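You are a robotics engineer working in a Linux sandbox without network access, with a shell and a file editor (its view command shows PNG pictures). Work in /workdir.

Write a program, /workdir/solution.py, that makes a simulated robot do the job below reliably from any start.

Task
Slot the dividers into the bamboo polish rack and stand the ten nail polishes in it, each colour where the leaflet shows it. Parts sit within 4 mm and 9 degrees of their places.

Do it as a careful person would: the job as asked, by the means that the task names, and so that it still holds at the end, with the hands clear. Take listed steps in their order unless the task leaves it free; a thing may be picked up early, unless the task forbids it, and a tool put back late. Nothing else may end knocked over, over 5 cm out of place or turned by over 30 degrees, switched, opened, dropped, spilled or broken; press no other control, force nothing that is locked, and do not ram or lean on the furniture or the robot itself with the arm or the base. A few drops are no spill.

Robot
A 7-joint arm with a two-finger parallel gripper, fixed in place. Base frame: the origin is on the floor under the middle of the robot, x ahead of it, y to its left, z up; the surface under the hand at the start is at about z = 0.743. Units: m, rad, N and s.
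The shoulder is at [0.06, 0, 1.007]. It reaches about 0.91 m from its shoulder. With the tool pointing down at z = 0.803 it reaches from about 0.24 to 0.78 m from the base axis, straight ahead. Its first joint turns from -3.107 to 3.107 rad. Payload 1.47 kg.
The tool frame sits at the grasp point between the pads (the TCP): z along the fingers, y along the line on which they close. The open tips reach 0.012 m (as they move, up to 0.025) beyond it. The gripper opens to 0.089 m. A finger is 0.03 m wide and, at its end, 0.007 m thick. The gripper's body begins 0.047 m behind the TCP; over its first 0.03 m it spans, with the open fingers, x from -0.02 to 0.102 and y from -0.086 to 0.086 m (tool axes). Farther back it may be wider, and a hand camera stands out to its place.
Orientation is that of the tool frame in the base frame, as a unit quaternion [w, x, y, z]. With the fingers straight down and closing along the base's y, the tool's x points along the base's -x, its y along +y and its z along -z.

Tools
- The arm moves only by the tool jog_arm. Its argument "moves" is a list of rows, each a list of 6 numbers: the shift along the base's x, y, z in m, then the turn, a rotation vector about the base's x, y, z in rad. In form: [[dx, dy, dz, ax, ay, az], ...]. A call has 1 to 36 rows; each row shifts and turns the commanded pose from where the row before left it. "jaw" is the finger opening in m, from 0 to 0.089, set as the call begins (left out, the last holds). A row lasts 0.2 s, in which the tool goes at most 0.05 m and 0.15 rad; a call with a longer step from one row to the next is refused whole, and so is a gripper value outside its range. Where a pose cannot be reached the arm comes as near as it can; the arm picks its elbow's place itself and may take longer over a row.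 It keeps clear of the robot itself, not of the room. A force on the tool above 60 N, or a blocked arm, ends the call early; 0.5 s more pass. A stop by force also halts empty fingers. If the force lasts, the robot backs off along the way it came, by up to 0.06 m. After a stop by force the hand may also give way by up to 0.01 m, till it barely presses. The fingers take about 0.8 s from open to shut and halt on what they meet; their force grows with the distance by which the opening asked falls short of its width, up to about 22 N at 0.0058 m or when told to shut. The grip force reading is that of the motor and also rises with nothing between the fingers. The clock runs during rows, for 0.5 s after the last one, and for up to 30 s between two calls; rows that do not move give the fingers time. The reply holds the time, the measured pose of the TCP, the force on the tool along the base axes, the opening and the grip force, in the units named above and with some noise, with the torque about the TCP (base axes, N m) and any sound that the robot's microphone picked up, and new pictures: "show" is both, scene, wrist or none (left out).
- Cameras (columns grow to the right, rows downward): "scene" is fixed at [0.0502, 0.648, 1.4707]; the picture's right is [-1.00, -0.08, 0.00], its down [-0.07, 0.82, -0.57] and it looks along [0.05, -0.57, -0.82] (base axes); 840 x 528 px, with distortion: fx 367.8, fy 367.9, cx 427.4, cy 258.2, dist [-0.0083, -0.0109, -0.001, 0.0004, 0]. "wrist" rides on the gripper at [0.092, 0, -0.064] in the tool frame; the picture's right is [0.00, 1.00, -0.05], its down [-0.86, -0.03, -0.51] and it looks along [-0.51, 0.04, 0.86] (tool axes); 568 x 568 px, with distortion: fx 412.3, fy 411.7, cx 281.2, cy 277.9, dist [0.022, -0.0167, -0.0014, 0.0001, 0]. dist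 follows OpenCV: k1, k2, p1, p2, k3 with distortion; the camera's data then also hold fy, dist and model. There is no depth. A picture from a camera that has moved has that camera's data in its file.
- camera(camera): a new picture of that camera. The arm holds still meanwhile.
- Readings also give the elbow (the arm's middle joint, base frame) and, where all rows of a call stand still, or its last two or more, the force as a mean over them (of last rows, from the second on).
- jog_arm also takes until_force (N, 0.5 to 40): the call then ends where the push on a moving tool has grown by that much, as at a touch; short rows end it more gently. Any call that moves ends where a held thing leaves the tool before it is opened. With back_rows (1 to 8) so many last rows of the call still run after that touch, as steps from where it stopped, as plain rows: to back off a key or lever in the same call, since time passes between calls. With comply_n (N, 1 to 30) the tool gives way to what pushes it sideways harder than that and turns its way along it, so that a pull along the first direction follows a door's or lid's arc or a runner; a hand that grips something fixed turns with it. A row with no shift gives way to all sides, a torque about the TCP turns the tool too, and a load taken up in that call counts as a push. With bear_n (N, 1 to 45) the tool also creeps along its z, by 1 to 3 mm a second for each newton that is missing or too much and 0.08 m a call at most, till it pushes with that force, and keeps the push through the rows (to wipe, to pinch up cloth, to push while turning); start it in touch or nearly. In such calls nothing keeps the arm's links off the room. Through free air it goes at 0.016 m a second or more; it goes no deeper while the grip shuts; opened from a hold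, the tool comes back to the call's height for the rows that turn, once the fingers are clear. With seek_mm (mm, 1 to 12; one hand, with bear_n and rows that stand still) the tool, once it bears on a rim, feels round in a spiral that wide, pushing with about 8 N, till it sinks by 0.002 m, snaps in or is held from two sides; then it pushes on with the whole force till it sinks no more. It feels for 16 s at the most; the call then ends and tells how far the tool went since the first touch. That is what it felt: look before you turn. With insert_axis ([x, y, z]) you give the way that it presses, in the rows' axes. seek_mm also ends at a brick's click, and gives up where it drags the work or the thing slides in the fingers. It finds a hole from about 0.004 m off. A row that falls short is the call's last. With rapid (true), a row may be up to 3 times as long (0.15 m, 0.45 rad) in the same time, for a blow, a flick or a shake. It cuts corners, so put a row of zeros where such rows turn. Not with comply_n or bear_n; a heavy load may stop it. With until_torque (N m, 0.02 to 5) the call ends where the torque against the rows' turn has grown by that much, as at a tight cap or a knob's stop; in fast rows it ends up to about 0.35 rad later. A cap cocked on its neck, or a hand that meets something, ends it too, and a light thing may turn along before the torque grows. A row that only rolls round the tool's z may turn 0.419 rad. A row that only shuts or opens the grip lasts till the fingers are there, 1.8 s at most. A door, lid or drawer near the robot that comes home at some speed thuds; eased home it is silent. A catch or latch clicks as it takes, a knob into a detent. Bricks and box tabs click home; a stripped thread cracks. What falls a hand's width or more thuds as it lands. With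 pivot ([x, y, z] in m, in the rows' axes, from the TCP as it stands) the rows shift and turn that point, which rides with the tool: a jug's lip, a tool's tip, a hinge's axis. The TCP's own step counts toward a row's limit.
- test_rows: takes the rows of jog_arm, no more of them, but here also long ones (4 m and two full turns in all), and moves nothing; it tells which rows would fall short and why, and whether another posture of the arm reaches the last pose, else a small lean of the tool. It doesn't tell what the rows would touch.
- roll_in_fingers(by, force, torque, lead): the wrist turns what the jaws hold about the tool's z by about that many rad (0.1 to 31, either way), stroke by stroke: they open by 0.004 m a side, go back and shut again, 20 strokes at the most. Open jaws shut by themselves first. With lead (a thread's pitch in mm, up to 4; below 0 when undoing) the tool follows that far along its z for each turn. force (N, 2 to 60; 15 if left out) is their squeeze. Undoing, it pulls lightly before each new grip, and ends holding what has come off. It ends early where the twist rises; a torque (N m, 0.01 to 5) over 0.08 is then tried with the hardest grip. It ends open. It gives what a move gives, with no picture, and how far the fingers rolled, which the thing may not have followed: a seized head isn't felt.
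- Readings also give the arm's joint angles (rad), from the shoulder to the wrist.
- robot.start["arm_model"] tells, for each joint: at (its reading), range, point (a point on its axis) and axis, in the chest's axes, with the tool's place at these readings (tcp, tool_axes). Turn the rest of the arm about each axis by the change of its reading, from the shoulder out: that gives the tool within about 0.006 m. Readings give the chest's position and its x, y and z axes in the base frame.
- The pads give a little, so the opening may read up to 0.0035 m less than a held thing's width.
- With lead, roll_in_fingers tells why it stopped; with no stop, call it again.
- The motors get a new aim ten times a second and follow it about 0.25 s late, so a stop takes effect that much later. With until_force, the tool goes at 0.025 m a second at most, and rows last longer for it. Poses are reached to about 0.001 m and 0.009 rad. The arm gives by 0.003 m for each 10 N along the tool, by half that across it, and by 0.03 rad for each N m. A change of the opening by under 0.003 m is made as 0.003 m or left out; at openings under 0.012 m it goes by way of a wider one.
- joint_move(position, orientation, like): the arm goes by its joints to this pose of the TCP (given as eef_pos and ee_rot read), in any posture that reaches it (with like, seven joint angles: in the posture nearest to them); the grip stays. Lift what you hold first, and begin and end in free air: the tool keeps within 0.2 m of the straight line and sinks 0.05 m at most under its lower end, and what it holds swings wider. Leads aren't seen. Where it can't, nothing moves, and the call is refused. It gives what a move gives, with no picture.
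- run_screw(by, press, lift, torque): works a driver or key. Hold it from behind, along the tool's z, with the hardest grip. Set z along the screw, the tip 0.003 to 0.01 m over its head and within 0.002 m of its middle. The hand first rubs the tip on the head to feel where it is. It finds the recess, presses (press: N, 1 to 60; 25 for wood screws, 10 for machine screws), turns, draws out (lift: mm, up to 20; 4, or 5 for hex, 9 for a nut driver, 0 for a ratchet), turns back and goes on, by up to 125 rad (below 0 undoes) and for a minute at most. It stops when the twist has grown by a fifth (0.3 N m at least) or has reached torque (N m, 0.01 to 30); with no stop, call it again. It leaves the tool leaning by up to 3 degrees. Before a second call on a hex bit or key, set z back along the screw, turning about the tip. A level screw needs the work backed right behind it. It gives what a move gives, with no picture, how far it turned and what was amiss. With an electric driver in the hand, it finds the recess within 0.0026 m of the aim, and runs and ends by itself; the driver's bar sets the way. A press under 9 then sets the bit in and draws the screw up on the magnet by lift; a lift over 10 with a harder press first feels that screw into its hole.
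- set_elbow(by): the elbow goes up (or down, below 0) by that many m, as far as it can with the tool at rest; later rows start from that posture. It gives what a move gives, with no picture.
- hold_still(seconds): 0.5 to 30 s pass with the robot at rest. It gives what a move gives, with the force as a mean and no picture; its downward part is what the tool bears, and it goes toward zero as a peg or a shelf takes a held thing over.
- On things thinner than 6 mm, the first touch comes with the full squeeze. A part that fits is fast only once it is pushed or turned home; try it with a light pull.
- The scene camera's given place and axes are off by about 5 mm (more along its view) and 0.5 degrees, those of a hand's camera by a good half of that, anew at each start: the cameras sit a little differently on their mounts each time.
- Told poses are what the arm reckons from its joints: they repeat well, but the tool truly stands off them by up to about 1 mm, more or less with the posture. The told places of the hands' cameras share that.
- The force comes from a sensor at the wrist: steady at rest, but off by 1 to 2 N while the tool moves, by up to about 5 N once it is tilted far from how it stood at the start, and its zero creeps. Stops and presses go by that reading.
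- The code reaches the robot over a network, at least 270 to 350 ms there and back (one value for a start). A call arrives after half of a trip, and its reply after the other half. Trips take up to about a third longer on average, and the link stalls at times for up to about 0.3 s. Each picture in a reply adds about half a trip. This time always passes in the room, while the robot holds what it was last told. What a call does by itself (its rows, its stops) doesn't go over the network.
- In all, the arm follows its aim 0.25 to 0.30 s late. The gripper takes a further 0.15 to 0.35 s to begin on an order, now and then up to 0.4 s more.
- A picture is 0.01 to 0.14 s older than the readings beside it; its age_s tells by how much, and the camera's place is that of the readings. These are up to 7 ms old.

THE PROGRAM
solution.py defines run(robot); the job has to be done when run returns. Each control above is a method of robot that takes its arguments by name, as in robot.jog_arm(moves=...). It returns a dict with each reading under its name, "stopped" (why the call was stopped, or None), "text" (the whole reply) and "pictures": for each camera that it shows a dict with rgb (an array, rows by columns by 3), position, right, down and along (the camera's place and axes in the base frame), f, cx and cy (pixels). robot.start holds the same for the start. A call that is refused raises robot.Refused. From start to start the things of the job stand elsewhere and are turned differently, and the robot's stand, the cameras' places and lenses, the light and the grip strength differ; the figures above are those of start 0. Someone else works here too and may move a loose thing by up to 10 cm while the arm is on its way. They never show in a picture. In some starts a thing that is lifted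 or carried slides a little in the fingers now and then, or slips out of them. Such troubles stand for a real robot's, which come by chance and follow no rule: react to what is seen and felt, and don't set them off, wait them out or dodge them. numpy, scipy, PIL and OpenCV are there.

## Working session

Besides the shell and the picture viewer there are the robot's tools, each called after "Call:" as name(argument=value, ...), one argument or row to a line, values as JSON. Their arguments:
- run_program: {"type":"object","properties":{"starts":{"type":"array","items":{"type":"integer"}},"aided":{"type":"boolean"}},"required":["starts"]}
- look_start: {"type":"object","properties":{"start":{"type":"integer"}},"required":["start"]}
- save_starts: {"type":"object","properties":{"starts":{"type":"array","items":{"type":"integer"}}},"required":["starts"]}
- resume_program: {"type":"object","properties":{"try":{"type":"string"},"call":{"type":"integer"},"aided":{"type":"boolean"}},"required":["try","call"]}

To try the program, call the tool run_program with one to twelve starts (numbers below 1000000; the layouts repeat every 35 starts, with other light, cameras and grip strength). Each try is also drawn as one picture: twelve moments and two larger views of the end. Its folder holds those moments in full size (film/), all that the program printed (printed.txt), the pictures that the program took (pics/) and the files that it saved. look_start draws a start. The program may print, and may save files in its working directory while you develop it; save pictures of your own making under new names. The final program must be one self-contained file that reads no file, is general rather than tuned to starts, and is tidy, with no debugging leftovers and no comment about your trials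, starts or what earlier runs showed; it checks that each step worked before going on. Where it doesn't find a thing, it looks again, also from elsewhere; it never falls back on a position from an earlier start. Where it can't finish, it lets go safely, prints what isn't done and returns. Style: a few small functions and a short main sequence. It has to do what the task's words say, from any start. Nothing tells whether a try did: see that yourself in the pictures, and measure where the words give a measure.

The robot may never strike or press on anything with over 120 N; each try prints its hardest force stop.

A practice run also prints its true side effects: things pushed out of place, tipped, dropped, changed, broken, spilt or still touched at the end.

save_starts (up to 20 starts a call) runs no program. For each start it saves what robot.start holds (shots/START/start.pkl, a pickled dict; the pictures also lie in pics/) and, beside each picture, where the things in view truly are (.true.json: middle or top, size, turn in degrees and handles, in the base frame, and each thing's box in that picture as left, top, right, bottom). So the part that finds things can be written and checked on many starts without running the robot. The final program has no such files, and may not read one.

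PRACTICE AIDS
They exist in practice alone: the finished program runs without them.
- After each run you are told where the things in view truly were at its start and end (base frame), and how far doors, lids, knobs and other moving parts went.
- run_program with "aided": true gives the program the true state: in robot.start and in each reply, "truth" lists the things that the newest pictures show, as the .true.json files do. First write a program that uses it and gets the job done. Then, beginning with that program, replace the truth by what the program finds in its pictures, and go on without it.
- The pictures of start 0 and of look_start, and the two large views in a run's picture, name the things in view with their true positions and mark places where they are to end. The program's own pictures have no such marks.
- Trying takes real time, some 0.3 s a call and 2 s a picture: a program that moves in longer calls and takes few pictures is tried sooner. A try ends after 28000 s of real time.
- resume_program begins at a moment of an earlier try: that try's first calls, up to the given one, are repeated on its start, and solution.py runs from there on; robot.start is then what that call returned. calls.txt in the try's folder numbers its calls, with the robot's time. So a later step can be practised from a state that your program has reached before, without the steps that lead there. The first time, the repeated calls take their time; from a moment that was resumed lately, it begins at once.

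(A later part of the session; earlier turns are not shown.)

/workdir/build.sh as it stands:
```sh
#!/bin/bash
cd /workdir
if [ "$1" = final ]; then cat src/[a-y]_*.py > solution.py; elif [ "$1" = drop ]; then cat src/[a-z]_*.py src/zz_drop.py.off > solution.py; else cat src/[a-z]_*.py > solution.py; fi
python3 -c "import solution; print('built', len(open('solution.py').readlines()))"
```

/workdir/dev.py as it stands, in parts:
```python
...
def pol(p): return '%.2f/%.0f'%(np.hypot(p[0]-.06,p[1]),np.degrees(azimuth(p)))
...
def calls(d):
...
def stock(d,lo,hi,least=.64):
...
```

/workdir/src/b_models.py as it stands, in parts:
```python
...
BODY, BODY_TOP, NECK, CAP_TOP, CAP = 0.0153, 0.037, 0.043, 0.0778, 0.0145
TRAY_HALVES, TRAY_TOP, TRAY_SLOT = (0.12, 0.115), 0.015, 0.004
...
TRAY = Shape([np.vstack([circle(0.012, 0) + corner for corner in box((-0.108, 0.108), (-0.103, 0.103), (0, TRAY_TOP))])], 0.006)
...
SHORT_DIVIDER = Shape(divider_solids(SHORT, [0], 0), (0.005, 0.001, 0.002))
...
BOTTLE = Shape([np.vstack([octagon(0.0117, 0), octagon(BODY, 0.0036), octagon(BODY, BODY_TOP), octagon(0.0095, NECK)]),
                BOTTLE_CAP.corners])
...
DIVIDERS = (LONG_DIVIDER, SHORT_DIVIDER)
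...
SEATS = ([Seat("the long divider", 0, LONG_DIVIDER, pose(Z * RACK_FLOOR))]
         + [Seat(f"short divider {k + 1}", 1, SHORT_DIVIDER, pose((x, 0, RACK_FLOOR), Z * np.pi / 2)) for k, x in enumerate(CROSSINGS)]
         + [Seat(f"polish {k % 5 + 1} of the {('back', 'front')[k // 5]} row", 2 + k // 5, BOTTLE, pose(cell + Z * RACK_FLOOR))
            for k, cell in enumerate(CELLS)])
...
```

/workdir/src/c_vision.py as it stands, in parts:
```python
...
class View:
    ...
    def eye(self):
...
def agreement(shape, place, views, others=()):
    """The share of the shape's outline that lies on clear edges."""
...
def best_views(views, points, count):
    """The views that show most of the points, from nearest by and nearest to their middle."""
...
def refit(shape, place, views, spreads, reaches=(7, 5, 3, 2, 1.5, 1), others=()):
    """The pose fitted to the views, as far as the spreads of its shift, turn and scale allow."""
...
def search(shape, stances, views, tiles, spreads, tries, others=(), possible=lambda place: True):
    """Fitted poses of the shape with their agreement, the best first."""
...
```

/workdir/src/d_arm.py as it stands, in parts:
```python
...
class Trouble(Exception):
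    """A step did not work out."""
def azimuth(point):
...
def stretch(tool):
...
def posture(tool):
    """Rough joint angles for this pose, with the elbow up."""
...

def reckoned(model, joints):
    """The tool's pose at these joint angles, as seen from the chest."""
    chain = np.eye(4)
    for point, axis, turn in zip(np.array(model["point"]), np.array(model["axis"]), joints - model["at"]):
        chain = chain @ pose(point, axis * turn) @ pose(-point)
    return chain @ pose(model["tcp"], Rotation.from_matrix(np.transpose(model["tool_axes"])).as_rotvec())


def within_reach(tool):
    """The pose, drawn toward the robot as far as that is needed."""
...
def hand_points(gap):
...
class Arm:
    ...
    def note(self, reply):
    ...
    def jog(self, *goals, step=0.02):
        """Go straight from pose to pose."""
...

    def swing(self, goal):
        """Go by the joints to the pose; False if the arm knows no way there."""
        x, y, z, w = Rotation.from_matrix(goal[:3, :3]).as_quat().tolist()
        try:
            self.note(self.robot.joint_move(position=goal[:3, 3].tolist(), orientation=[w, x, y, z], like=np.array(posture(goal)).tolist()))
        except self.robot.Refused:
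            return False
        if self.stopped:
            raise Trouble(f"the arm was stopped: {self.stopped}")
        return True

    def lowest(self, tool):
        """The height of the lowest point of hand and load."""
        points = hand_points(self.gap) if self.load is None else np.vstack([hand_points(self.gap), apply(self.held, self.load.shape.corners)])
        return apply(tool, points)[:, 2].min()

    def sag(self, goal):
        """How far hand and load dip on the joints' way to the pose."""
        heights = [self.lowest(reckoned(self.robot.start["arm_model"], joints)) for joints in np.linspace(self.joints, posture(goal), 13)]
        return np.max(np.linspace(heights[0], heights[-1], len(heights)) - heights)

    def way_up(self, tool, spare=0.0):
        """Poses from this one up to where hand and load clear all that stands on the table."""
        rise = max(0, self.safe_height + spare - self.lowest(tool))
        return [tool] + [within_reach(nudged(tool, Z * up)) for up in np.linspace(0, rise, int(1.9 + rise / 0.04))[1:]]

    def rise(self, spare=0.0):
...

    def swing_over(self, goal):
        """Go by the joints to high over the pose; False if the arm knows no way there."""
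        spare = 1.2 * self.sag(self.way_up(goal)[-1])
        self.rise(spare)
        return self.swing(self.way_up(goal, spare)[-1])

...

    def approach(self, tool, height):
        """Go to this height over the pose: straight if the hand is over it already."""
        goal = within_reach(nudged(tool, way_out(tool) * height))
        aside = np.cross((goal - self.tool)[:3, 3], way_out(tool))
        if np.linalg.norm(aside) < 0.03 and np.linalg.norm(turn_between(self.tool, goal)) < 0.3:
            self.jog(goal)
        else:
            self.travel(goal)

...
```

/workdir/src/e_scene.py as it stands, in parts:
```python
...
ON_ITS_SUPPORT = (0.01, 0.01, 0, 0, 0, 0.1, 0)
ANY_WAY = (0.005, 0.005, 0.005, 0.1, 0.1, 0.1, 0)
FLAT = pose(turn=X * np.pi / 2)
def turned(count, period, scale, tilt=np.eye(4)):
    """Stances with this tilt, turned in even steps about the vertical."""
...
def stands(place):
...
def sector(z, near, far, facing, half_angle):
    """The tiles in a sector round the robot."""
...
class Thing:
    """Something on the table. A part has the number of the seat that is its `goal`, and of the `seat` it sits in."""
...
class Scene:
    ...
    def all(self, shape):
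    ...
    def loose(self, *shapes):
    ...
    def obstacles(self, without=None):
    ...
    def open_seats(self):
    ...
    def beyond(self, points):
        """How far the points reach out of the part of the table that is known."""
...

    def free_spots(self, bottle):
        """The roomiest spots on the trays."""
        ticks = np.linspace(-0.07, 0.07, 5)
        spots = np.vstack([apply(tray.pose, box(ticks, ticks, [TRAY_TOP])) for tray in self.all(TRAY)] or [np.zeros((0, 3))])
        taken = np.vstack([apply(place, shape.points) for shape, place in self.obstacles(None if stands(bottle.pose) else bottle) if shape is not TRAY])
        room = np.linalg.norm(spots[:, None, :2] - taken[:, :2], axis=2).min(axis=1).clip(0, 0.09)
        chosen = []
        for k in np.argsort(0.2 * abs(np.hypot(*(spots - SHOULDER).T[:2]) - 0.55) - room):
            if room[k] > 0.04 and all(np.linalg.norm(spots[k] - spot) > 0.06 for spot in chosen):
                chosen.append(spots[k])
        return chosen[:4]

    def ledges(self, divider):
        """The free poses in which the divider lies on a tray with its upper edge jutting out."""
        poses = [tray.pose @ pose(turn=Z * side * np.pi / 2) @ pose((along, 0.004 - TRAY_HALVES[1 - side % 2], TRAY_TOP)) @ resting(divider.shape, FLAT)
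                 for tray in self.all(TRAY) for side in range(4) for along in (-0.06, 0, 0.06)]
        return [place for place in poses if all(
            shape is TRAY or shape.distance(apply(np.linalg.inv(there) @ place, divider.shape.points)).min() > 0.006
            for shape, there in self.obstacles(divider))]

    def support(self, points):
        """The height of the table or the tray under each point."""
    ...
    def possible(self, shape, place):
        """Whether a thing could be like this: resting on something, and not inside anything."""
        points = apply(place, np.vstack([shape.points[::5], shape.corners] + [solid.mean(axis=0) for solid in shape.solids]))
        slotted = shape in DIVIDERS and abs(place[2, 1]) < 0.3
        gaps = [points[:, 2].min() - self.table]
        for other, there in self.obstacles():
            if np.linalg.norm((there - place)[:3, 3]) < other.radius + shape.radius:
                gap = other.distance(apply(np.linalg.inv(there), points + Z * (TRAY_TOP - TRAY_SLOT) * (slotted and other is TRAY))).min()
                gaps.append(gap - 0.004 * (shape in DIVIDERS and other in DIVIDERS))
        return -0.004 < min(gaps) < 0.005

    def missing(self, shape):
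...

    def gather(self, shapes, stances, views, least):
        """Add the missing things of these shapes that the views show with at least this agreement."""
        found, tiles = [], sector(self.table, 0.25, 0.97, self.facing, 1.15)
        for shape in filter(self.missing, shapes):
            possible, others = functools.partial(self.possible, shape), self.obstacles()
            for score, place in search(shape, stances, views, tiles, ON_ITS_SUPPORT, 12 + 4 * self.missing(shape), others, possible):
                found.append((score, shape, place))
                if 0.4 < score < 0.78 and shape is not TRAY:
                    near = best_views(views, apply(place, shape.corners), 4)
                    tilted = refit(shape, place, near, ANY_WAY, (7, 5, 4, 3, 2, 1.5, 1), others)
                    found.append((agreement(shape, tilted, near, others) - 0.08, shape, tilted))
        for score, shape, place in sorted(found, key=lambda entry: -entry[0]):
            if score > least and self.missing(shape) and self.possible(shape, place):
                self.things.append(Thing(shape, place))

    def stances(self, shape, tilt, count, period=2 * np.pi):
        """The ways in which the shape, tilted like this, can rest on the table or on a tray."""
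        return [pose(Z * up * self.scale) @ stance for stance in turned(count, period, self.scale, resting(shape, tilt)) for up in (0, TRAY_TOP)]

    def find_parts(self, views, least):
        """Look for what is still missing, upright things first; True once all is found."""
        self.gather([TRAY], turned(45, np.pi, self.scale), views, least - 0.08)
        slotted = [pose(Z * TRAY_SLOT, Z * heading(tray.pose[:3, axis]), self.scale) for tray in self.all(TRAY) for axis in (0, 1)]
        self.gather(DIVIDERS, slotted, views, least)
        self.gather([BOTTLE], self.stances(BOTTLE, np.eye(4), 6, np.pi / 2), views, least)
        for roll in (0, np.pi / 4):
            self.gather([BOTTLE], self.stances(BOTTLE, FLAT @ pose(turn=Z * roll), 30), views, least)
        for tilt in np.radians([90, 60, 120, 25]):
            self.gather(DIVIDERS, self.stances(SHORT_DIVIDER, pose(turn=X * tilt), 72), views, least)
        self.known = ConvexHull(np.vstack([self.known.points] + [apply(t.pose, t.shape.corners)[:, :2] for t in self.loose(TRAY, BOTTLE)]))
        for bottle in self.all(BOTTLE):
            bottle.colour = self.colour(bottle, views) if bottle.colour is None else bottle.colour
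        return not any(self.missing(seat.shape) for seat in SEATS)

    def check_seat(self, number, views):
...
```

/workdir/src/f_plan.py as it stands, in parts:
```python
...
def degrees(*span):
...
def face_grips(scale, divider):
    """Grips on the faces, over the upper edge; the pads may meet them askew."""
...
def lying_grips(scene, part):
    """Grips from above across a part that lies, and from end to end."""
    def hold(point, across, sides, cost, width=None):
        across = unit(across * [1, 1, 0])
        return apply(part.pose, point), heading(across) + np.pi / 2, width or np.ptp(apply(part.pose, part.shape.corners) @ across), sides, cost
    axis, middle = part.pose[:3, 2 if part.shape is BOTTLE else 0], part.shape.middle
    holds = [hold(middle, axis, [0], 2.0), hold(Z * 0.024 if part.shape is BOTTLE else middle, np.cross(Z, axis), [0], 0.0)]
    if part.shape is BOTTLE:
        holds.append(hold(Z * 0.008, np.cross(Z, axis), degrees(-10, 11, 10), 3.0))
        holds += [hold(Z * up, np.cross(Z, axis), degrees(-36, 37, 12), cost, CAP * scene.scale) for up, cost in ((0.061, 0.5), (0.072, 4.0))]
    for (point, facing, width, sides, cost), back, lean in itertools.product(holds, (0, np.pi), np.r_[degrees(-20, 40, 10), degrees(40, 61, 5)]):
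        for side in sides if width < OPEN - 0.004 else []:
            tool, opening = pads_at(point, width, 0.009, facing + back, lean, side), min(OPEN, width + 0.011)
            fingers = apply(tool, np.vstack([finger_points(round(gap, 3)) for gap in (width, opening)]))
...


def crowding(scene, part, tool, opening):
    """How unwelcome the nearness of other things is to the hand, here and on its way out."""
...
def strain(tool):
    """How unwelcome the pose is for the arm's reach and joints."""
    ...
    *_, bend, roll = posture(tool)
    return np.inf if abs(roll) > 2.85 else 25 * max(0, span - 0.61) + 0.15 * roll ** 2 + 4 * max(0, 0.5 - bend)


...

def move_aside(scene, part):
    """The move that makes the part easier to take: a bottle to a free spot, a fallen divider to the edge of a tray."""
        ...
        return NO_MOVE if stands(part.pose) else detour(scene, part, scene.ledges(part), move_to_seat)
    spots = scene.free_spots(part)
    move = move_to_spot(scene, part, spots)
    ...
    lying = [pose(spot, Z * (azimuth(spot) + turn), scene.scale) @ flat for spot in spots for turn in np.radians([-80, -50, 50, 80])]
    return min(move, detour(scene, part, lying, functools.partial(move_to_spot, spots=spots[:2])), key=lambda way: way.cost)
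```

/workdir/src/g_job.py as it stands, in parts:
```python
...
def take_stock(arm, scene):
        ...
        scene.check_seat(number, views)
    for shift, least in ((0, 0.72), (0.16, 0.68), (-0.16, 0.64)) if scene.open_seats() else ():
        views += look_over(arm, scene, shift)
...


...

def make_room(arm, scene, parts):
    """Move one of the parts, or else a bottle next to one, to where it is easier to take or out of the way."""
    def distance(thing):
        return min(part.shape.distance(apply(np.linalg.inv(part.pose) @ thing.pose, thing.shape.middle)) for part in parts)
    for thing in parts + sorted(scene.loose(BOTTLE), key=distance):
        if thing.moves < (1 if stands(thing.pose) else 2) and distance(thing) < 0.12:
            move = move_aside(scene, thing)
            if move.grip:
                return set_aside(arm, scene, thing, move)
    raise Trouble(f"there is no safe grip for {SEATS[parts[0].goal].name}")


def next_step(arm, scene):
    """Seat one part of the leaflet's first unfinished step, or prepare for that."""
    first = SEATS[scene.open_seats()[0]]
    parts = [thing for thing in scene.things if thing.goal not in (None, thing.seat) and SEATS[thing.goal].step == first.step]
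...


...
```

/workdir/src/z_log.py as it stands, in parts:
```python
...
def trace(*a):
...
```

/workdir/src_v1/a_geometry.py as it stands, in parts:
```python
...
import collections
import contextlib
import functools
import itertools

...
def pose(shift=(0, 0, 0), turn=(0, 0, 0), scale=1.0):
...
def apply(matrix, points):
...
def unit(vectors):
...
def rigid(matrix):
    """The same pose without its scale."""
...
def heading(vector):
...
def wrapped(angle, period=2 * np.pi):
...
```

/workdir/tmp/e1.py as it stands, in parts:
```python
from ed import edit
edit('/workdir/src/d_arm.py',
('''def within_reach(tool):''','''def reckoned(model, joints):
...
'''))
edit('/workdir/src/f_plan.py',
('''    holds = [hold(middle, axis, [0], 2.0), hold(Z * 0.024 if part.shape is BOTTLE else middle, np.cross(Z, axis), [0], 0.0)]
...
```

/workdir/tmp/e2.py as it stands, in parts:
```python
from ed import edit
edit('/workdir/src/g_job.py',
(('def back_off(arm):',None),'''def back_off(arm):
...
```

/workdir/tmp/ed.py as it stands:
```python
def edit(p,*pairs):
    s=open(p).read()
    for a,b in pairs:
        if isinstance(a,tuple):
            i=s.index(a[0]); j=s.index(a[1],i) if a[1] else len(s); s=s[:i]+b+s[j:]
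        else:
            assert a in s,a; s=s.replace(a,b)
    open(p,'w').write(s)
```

View /workdir/tmp/m.jpg

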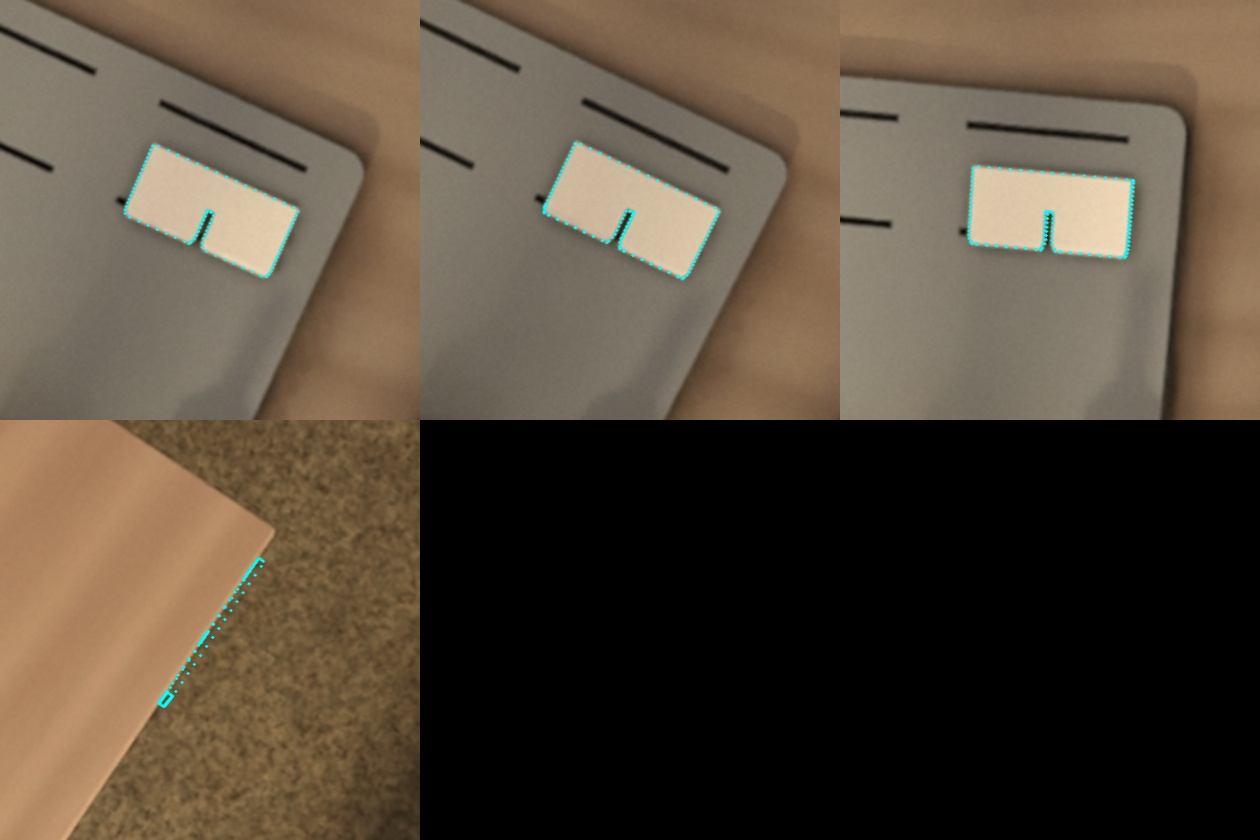

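```bash
cd /workdir && python3 - <<'E'
import glob,re,collections
# score distributions of all searches
for kind in ('BOTTL','SHORT','LONG_','TRAY'):
    H=collections.Counter()
    for f in glob.glob('runs/01[345]_*/trace.txt'):
        for l in open(f):
            if l.startswith('  search '+kind):
                for v in l.split()[2:]: H[int(v)//3*3]+=1
    print(kind,' '.join('%d:%d'%(k,H[k]) for k in sorted(H) if k>=42))
E
grep 'search SHORT' runs/015_start193/trace.txt | tail -12
```

```text
BOTTL 42:120 45:67 48:60 51:44 54:21 57:5 60:9 63:5 66:9 69:24 72:38 75:74 78:157 81:261 84:304 87:112 90:31
SHORT 42:136 45:86 48:83 51:54 54:73 57:55 60:45 63:57 66:36 69:26 72:32 75:36 78:47 81:77 84:51 87:12 90:13 93:4
LONG_ 42:45 45:55 48:57 51:33 54:44 57:44 60:28 63:32 66:18 69:14 72:14 75:8 78:9 81:3 84:8 87:2 90:3 93:2
TRAY 42:179 45:151 48:125 51:82 54:31 57:5 60:2 63:3 66:3 69:5 72:6 75:12 78:55 81:62 84:55 87:35 90:2
  search SHORT 82 80 69 59 56 56 55 54 46 44 43 41
  search SHORT 92 48 47 44 43 40 39 30
  search SHORT 62 57 55 53 44 43 42 38 37 33 33 32
  search SHORT 86 63 44 43 33 0
  search SHORT 50 48 43 40 40 38 38 36 35 34 30 29
  search SHORT 87 63 63 43 42 0 0
  search SHORT 72 56 51 51 49 44 43 41 40 33 30 30
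  search SHORT 87 63 63 46 43 0
  search SHORT 56 51 51 47 46 45 41 41 34 31 30 30
  search SHORT 87 64 63 43 42 0
  search SHORT 65 56 51 49 48 41 40 39 39 36 35 32
  search SHORT 87 63 63 44 42 0 0
```

```bash
cd /workdir && cat > tmp/e3.py <<'E'
from ed import edit
edit('/workdir/src/e_scene.py',
(('    def gather(self','    def stances(self'),'''    def sightings(self, shape, stances, views):
        """Likely poses for the missing things of this shape, each with its agreement."""
        tiles, others = sector(self.table, 0.25, 0.97, self.facing, 1.15), self.obstacles()
        for score, place in search(shape, stances, views, tiles, ON_ITS_SUPPORT, 12 + 4 * self.missing(shape), others, functools.partial(self.possible, shape)):
            yield score, shape, place
            if 0.4 < score < 0.78 and shape is not TRAY:
                near = best_views(views, apply(place, shape.corners), 4)
                tilted = refit(shape, place, near, ANY_WAY, (7, 5, 4, 3, 2, 1.5, 1), others)
                yield agreement(shape, tilted, near, others) - 0.08, shape, tilted

    def accept(self, sightings, least):
        for score, shape, place in sorted(sightings, key=lambda entry: -entry[0]):
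            if score > least + 0.08 * (shape in DIVIDERS) and self.missing(shape) and self.possible(shape, place):
                self.things.append(Thing(shape, place))

'''),
(('    def find_parts(self','        self.known = ConvexHull(np.vstack([self.known'),'''    def find_parts(self, views, least):
        """Look for what is still missing, upright things and clear sightings first; True once all is found."""
        if self.missing(TRAY):
            self.accept(self.sightings(TRAY, turned(45, np.pi, self.scale), views), least)
        slotted = [pose(Z * TRAY_SLOT, Z * heading(tray.pose[:3, axis]), self.scale) for tray in self.all(TRAY) for axis in (0, 1)]
        ways = [(shape, slotted) for shape in DIVIDERS] + [(BOTTLE, self.stances(BOTTLE, np.eye(4), 6, np.pi / 2))]
        ways += [(BOTTLE, self.stances(BOTTLE, FLAT @ pose(turn=Z * roll), 30)) for roll in (0, np.pi / 4)]
        ways += [(shape, self.stances(shape, pose(turn=X * tilt), 72)) for tilt in np.radians([90, 60, 120, 25]) for shape in DIVIDERS]
        sightings = []
        for shape, stances in ways:
            if self.missing(shape):
                sightings += self.sightings(shape, stances, views)
                self.accept(sightings, 0.69)
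        self.accept(sightings, least)
'''),
('''        gaps = [points[:, 2].min() - self.table]
''','''        gaps = [points[:, 2].min() - self.table + slotted * (self.support(points).max() == self.table)]
'''))
edit('/workdir/src/g_job.py',('((0, 0.72), (0.16, 0.68), (-0.16, 0.64))','((0, 0.65), (0.16, 0.6), (-0.16, 0.56))'))
E
cd tmp && python3 e3.py && cd .. && rm tmp/sc_015_start193* && cat > tmp/t23.py <<'E'
exec(open('/workdir/dev.py').read())
for d,lo,hi in (('runs/015_start192',341,426),('runs/015_start193',556,605),('runs/015_start244',261,310)):
    sc=stock(d,lo,hi,.56); p=sc.loose(SHORT_DIVIDER)[0]; print(d,p.pose[:3,3],stands(p.pose),len(sc.things))
    G=list(lying_grips(sc,p)); print(len(G),np.array(sorted((round(g.cost,1),round(strain(rigid(p.pose)@g.tool),1),round(crowding(sc,p,rigid(p.pose)@g.tool,g.opening),1),round(g.width*1000)) for g in G)[:8]).tolist())
    Ls=sc.ledges(p); now=p.pose
    for p.pose in Ls:
        R=[]
        for g in face_grips(sc.scale,p):
            t=rigid(p.pose)@g.tool
            if t[2,2]<-.45:
                h=apply(t,hand_points(g.opening)); R.append((g.cost+min(strain(t),50)+crowding(sc,p,t,g.opening),strain(t),stretch(t),posture(t)[-1],crowding(sc,p,t,g.opening),30*sc.beyond(h[h[:,2]<sc.table+.14])))
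        print(pol(p.pose[:3,3]),'out %4.0f'%np.degrees(wrapped(heading(p.pose[:3,2])-azimuth(p.pose[:3,3]))),np.array(min(R)).round(2))
    p.pose=now
E
python3 tmp/t23.py
```

```text
runs/015_start192 [0.342 0.446 0.749] False 17
44 [[1.0, 0.2, 0.0, 34.0], [1.0, 0.6, 0.0, 34.0], [1.3, 0.1, 0.0, 34.0], [1.3, 0.3, 0.0, 34.0], [1.3, 0.4, 0.0, 34.0], [1.3, 0.7, 0.0, 34.0], [1.6, 0.1, 0.0, 34.0], [1.6, 0.2, 0.0, 34.0]]
0.57/56 out  -20 [78.25   inf  0.79 -1.37 26.22  6.22]
0.59/61 out  -25 [77.95   inf  0.8  -1.25 26.18  6.18]
0.62/66 out  -30 [57.82   inf  0.8  -1.13  6.31  6.31]
0.61/70 out   55 [29.48  0.9   0.64  0.98 26.55  6.55]
0.57/74 out   52 [28.83  0.24  0.61  1.14 26.56  6.56]
0.52/77 out   48 [28.69  0.41  0.62  1.14 26.51  6.51]
0.42/58 out -112 [ 1.79  0.28  0.32 -1.37  0.    0.  ]
0.48/56 out -110 [28.3   6.18  0.28  1.37 20.    0.  ]
0.53/53 out -108 [23.68  0.88  0.57  2.42 20.69  0.  ]
0.64/21 out   23 [80.8    inf  0.83 -1.92 29.29  6.29]
0.54/21 out  113 [60.18  6.06  0.33 -1.46 52.    0.  ]
0.49/18 out  116 [29.    6.2   0.28 -1.34 20.69  0.  ]
0.69/8 out  -54 [57.25   inf  0.78 -0.86  5.75  5.75]
runs/015_start193 [0.706 0.18  0.732] False 18
21 [[3.0, 0.1, 23.0, 72.0], [3.0, 0.8, 23.0, 72.0], [3.3, 0.2, 23.0, 72.0], [3.3, 0.2, 23.0, 72.0], [3.3, 0.7, 23.0, 72.0], [3.3, 1.0, 23.0, 72.0], [3.6, 0.3, 23.0, 72.0], [3.6, 0.5, 26.4, 72.0]]
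0.81/6 out   44 [78.42   inf  0.99 -2.18 26.65  6.48]
0.77/9 out   41 [78.67   inf  0.98 -2.08 26.55  6.55]
0.73/12 out   38 [80.11   inf  0.88 -2.09 28.6   5.6 ]
0.69/13 out  127 [1.61 0.1  0.53 0.82 0.   0.  ]
0.64/10 out  130 [48.71  0.05  0.57  0.56 46.54  0.  ]
0.60/6 out  134 [9.35 5.66 0.39 1.28 2.1  0.  ]
0.65/-2 out -128 [ 7.21  5.61  0.45 -1.09  0.    0.  ]
0.69/-5 out -125 [27.25  0.09  0.54 -0.78 25.65  2.65]
0.74/-4 out  -36 [58.05   inf  0.89 -1.08  6.54  6.54]
0.66/47 out  -14 [78.02   inf  0.87 -1.41 26.25  6.25]
0.67/52 out  -18 [57.88   inf  0.87 -1.28  6.37  6.37]
0.66/55 out   68 [28.9   0.46  0.62  0.96 26.32  6.32]
0.60/57 out   66 [28.46  0.18  0.59  1.1  26.25  6.25]
0.55/60 out   63 [8.36 0.47 0.62 0.98 6.29 6.29]
0.55/40 out  -96 [51.69  0.09  0.58 -0.78 49.83  0.  ]
0.61/39 out  -96 [ 1.78  0.09  0.59 -0.79  0.18  0.18]
runs/015_start244 [0.363 0.492 0.757] False 18
44 [[1.0, 0.3, 23.1, 33.0], [1.0, 0.5, 23.0, 33.0], [1.3, 0.2, 46.0, 33.0], [1.3, 0.4, 23.0, 33.0], [1.3, 0.4, 23.0, 33.0], [1.3, 0.6, 23.0, 33.0], [1.6, 0.1, 46.0, 33.0], [1.6, 0.2, 23.0, 33.0]]
0.62/55 out  -17 [78.02   inf  0.83 -1.35 26.25  6.25]
0.64/60 out  -22 [57.85   inf  0.83 -1.23  6.34  6.34]
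0.66/65 out  -27 [57.88   inf  0.83 -1.21  6.37  6.37]
0.65/69 out   59 [58.04   inf  0.73 -2.33  6.53  6.53]
0.48/68 out  150 [24.49  0.18  0.34  1.09 22.19  1.09]
0.46/62 out  156 [ 8.15  6.64  0.22 -1.49  0.    0.  ]
0.58/53 out -105 [22.48  0.84  0.58  2.36 20.    0.  ]
0.71/12 out   36 [78.27   inf  0.9   1.08 26.5   6.5 ]
0.68/15 out   32 [78.58   inf  0.89  1.2  26.55  6.55]
0.65/20 out   28 [80.53   inf  0.82 -1.94 29.02  6.02]
0.61/21 out  116 [22.74  0.89  0.55 -2.43 20.    0.  ]
0.56/19 out  119 [47.79  0.07  0.54  0.69 45.6   0.16]
0.63/1 out  -44 [77.46   inf  0.7  -0.98 25.34  5.27]
0.67/5 out  -47 [54.67   inf  0.81 -0.9   3.08  3.08]
0.71/8 out  -50 [54.75   inf  0.81 -0.9   3.15  3.15]
```

```bash
cd /workdir && cat > tmp/e4.py <<'E'
from ed import edit
edit('/workdir/src/a_geometry.py',('import contextlib\n','import contextlib\nimport copy\n'))
edit('/workdir/src/e_scene.py',
('''    def free_spots(self, bottle):
        """The roomiest spots on the trays."""
        ticks = np.linspace(-0.07, 0.07, 5)
''','''    def free_spots(self, bottle, reserved):
        """The roomiest spots on the trays, away from the reserved points."""
        ticks = np.linspace(-0.08, 0.08, 7)
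'''),
('''        taken = np.vstack([apply(place, shape.points) for shape, place in self.obstacles(None if stands(bottle.pose) else bottle) if shape is not TRAY])
''','''        others = self.obstacles(None if stands(bottle.pose) else bottle)
        taken = np.vstack([*reserved] + [apply(place, shape.points) for shape, place in others if shape is not TRAY])
'''),
('for along in (-0.06, 0, 0.06)]','for along in np.linspace(-0.09, 0.09, 7)]'))
edit('/workdir/src/f_plan.py',
('''    holds = [hold(middle, axis, [0], 2.0), hold(Z * 0.024 if part.shape is BOTTLE else middle, np.cross(Z, axis), [0], 0.0)]
    if part.shape is BOTTLE:
        holds.append(hold(Z * 0.008, np.cross(Z, axis), degrees(-10, 11, 10), 3.0))
        holds += [hold(Z * up, np.cross(Z, axis), degrees(-36, 37, 12), cost, CAP * scene.scale) for up, cost in ((0.061, 0.5), (0.072, 4.0))]
''','''    aside = np.cross(Z, axis)
    if part.shape is BOTTLE:
        holds = [hold(middle, axis, [0], 2.0), hold(Z * 0.024, aside, [0], 0.0), hold(Z * 0.008, aside, degrees(-10, 11, 10), 3.0)]
        holds += [hold(Z * up, aside, degrees(-36, 37, 12), cost, CAP * scene.scale) for up, cost in ((0.061, 0.5), (0.072, 4.0))]
    else:
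        holds = [hold(middle + Z * 0.012 * k, axis, [0], 2.0 + abs(k)) for k in (-1, 0, 1)]
        holds += [hold(middle + X * 0.6 * k * part.shape.corners[:, 0].max(), aside, [0], abs(k)) for k in (-1, 0, 1)]
'''),
('''    return np.inf if abs(roll) > 2.85 else 25 * max(0, span - 0.61) + 0.15 * roll ** 2 + 4 * max(0, 0.5 - bend)''',
 '''    return np.inf if abs(roll) > 2.85 else 25 * max(0, span - 0.61, 0.32 - span) + 0.15 * roll ** 2 + 4 * max(0, 0.5 - bend)'''),
('def move_aside(scene, part):','def move_aside(scene, part, reserved=()):'),
('scene.free_spots(part)','scene.free_spots(part, reserved)'),
('''key=lambda way: way.cost)

''','''key=lambda way: way.cost)


def room_needed(scene, part):
    """The points near the table that the hand would fill as it brings the part to its seat, were no loose bottle about."""
    bare, ghost, points = copy.copy(scene), copy.copy(part), apply(part.pose, part.shape.points)
    bare.things = [thing for thing in scene.things if thing not in scene.loose(BOTTLE) + [part]]
    for plan in [move_to_seat] if stands(part.pose) else [move_aside, move_to_seat]:
        _, grip, goal = plan(bare, ghost)
        if grip:
            points = np.vstack([points] + [apply(rigid(place) @ grip.tool, hand_points(grip.opening)) for place in (ghost.pose, goal)])
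            ghost.pose = goal
    return points[points[:, 2] < scene.table + 0.11]

'''))
edit('/workdir/src/g_job.py',
(('def make_room(','def next_step'),'''def make_room(arm, scene, parts):
    """Move one of the parts to where it is easier to take, or else a bottle that is in its way."""
    def choices():
        yield from ((part, ()) for part in parts if part.moves < (1 if stands(part.pose) else 2))
        reserved = room_needed(scene, parts[0])
        gaps = {bottle: BOTTLE.distance(apply(np.linalg.inv(bottle.pose), reserved)).min() for bottle in scene.loose(BOTTLE)}
        yield from ((bottle, reserved) for bottle in sorted(gaps, key=gaps.get) if bottle is not parts[0] and gaps[bottle] < 0.02 and bottle.moves < 2)
    for thing, reserved in choices():
        move = move_aside(scene, thing, reserved)
        if move.grip:
            return set_aside(arm, scene, thing, move)
    raise Trouble(f"there is no safe grip for {SEATS[parts[0].goal].name}")


'''))
edit('/workdir/src/d_arm.py',
('''    """The tool's pose at these joint angles, as seen from the chest."""
    chain = np.eye(4)
''','''    """The tool's pose at these joint angles."""
    model, chain = start["arm_model"], pose(start["chest position"])
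'''),('def reckoned(model, joints)','def reckoned(start, joints)'),
(('    def swing(self, goal):','    def lowest'),''),
(('    def sag(self','    def way_up'),''),
(('    def swing_over(','    def approach('),'''    def swing(self, goal, joints, halvings=3):
        """Go by the joints to above the pose, high enough for the dip on the way; by halves where the arm knows no direct way."""
        path = np.linspace(self.joints, joints, 13)
        heights = [self.lowest(reckoned(self.robot.start, angles)) for angles in path]
        spare = 1.2 * np.max(np.linspace(heights[0], heights[-1], len(path)) - heights)
        self.rise(spare)
        above, middle = self.way_up(goal, spare)[-1], np.add(self.joints, joints) / 2
        x, y, z, w = Rotation.from_matrix(above[:3, :3]).as_quat().tolist()
        try:
            self.note(self.robot.joint_move(position=above[:3, 3].tolist(), orientation=[w, x, y, z], like=path[-1].tolist()))
        except self.robot.Refused:
            if not halvings:
                raise Trouble("the arm finds no way to a pose") from None
            self.swing(within_reach(reckoned(self.robot.start, middle)), middle, halvings - 1)
            self.swing(goal, joints, halvings - 1)
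        if self.stopped:
            raise Trouble(f"the arm was stopped: {self.stopped}")

    def travel(self, goal):
        """Go up, over and down to the pose."""
        way = self.way_up(goal)[::-1]
        self.swing(goal, posture(way[0]))
        self.jog(*way)

'''))
E
cd tmp && python3 e4.py && cd .. && cat > tmp/t23.py <<'E'
exec(open('/workdir/dev.py').read())
def set_aside(arm,sc,t,m):
    print('  aside',t.goal,pol(t.pose[:3,3]),'->',pol(m.goal[:3,3]),'%.1f'%m.cost,round(m.grip.width*1000)); t.pose=m.goal; t.moves+=1
def insert(arm,sc,t,m):
    print('  insert',t.goal,'%.1f'%m.cost); t.pose=m.goal; t.seat=t.goal
for d,lo,hi in (('runs/015_start192',341,426),('runs/015_start192',197,282),('runs/015_start193',556,605),('runs/015_start244',261,310)):
    sc=stock(d,lo,hi,.56); print(d); t0=time.time()
    try:
        while sc.open_seats()[0]<5: next_step(None,sc)
    except Trouble as e: print(e)
    print(time.time()-t0)
E
python3 tmp/t23.py; grep -H REFUSED runs/01[345]_*/trace.txt | grep -v 244 | cut -c1-150
```

```text
runs/015_start192
  aside 3 0.53/58 -> 0.42/58 3.3 34
  insert 3 2.9
19.276147603988647
runs/015_start192
  insert 3 1.3
  aside 4 0.53/58 -> 0.47/17 5.1 34
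  insert 4 4.5
18.068876266479492
runs/015_start193
  aside 4 0.67/16 -> 0.69/13 4.6 34
  insert 4 2.4
19.977379083633423
runs/015_start244
  aside 4 0.58/58 -> 0.61/52 5.8 33
  insert 4 3.8
15.075744152069092
runs/013_start151/trace.txt:   REFUSED 177 joint_move it found no way there; nothing moved [0.64 0.96 0.   0.69 0.08 1.51 1.33]
runs/013_start156/trace.txt:   REFUSED 326 joint_move it found no way there; nothing moved [ 0.21  0.25  0.    2.1   1.25  0.83 -2.08]
runs/013_start160/trace.txt:   REFUSED 180 joint_move it found no way there; nothing moved [-0.06  0.97  0.    0.71  0.17  1.4   1.6 ]
runs/013_start166/trace.txt:   REFUSED 162 joint_move it found no way there; nothing moved [ 0.65  0.52  0.    1.46 -0.26  1.26 -1.15]
runs/013_start166/trace.txt:   REFUSED 185 joint_move it found no way there; nothing moved [ 0.63  0.66  0.    1.22 -0.26  1.34 -1.2 ]
runs/013_start172/trace.txt:   REFUSED 114 joint_move it found no way there; nothing moved [ 0.81  0.97  0.    0.84 -0.61  1.44  1.79]
runs/014_start178/trace.txt:   REFUSED 213 joint_move it found no way there; nothing moved [ 0.54  0.83  0.    0.95 -0.18  1.38 -1.42]
runs/015_start186/trace.txt:   REFUSED 343 joint_move it found no way there; nothing moved [0.59 0.74 0.   1.07 0.17 1.38 1.24]
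runs/015_start186/trace.txt:   REFUSED 387 joint_move it found no way there; nothing moved [ 0.83  0.83  0.    0.67 -0.35  1.62  1.51]
runs/015_start190/trace.txt:   REFUSED 334 joint_move it found no way there; nothing moved [ 0.65  0.59  0.    1.23 -0.1   1.66 -0.29]
runs/015_start193/trace.txt:   REFUSED 479 joint_move it found no way there; nothing moved [ 0.49  0.94  0.    1.06 -1.1   1.34 -1.21]
runs/015_start194/trace.txt:   REFUSED 263 joint_move it found no way there; nothing moved [ 0.71  0.79  0.    0.98 -0.17  1.56 -0.71]
runs/015_start197/trace.txt:   REFUSED 212 joint_move it found no way there; nothing moved [0.62 0.34 0.   1.54 0.02 1.43 0.14]
```

```bash
cd /workdir && cat > tmp/t24.py <<'E'
exec(open('/workdir/dev.py').read())
C=[]
for d in sorted(glob.glob('runs/01[345]_*')):
    J=calls(d); last=J['start']; seen=0
    for l in J['log']:
        if 'refused' in l and not ('244' in d and seen):
            seen=1
            like=np.array(re.search(r'REFUSED %d .*\[(.*)\]'%l['n'],open(d+'/trace.txt').read())[1].split(),float)
            P=np.array([reckoned(J['start'],q)[:3,3] for q in np.linspace(last['joint angles'],like,21)])
            dev=np.linalg.norm(np.cross(P-P[0],unit(P[-1]-P[0])),axis=1).max()
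            print(d[5:],l['n'],np.array(last['joint angles']).round(2),like,'dev %.3f sink %.3f'%(dev,min(P[0,2],P[-1,2])-P[:,2].min()))
        if 'joint angles' in l: last=l
E
python3 tmp/t24.py
```

```text
013_start151 177 [ 0.86  0.97  0.06  0.7  -0.14  1.48 -1.55] [0.64 0.96 0.   0.69 0.08 1.51 1.33] dev 0.003 sink 0.000
013_start156 326 [ 0.24  1.   -0.02  0.89 -0.8   0.68  1.16] [ 0.21  0.25  0.    2.1   1.25  0.83 -2.08] dev 0.044 sink 0.022
013_start160 180 [ 0.43  0.83  0.03  0.94 -0.18  1.43 -1.23] [-0.06  0.97  0.    0.71  0.17  1.4   1.6 ] dev 0.014 sink 0.002
013_start166 162 [ 1.    1.   -0.03  0.69  0.28  1.4   1.75] [ 0.65  0.52  0.    1.46 -0.26  1.26 -1.15] dev 0.031 sink 0.003
013_start166 185 [ 1.02  0.75 -0.01  1.11  0.28  1.23  1.73] [ 0.63  0.66  0.    1.22 -0.26  1.34 -1.2 ] dev 0.022 sink 0.004
013_start172 114 [ 0.56  0.76  0.06  1.18  0.58  1.36 -1.89] [ 0.81  0.97  0.    0.84 -0.61  1.44  1.79] dev 0.044 sink 0.036
014_start178 213 [ 0.95  0.83 -0.    0.98  0.18  1.34  1.5 ] [ 0.54  0.83  0.    0.95 -0.18  1.38 -1.42] dev 0.022 sink 0.000
015_start186 343 [ 0.9   0.98  0.05  0.67 -0.22  1.51 -1.51] [0.59 0.74 0.   1.07 0.17 1.38 1.24] dev 0.005 sink 0.001
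015_start186 387 [ 0.22  0.12  0.09  1.97  0.97  1.4  -0.76] [ 0.83  0.83  0.    0.67 -0.35  1.62  1.51] dev 0.030 sink 0.019
015_start190 334 [ 1.66  1.    0.02  0.85 -0.88  1.76 -2.4 ] [ 0.65  0.59  0.    1.23 -0.1   1.66 -0.29] dev 0.046 sink 0.004
015_start193 479 [ 0.34  0.81 -0.04  1.1  -0.52  1.29  1.76] [ 0.49  0.94  0.    1.06 -1.1   1.34 -1.21] dev 0.005 sink 0.001
015_start194 263 [0.98 0.87 0.02 0.91 0.22 1.25 1.97] [ 0.71  0.79  0.    0.98 -0.17  1.56 -0.71] dev 0.015 sink 0.006
015_start197 212 [ 0.81  0.8  -0.01  1.14 -0.96  1.4  -2.68] [0.62 0.34 0.   1.54 0.02 1.43 0.14] dev 0.027 sink 0.006
015_start244 343 [ 1.41 -0.26  0.22  2.54  1.83 -0.7  -2.73] [0.65 0.18 0.   1.64 0.   1.33 1.5 ] dev 0.212 sink 0.000
```

```bash
cd /workdir && ./build.sh drop
```

```text
built 1315
```

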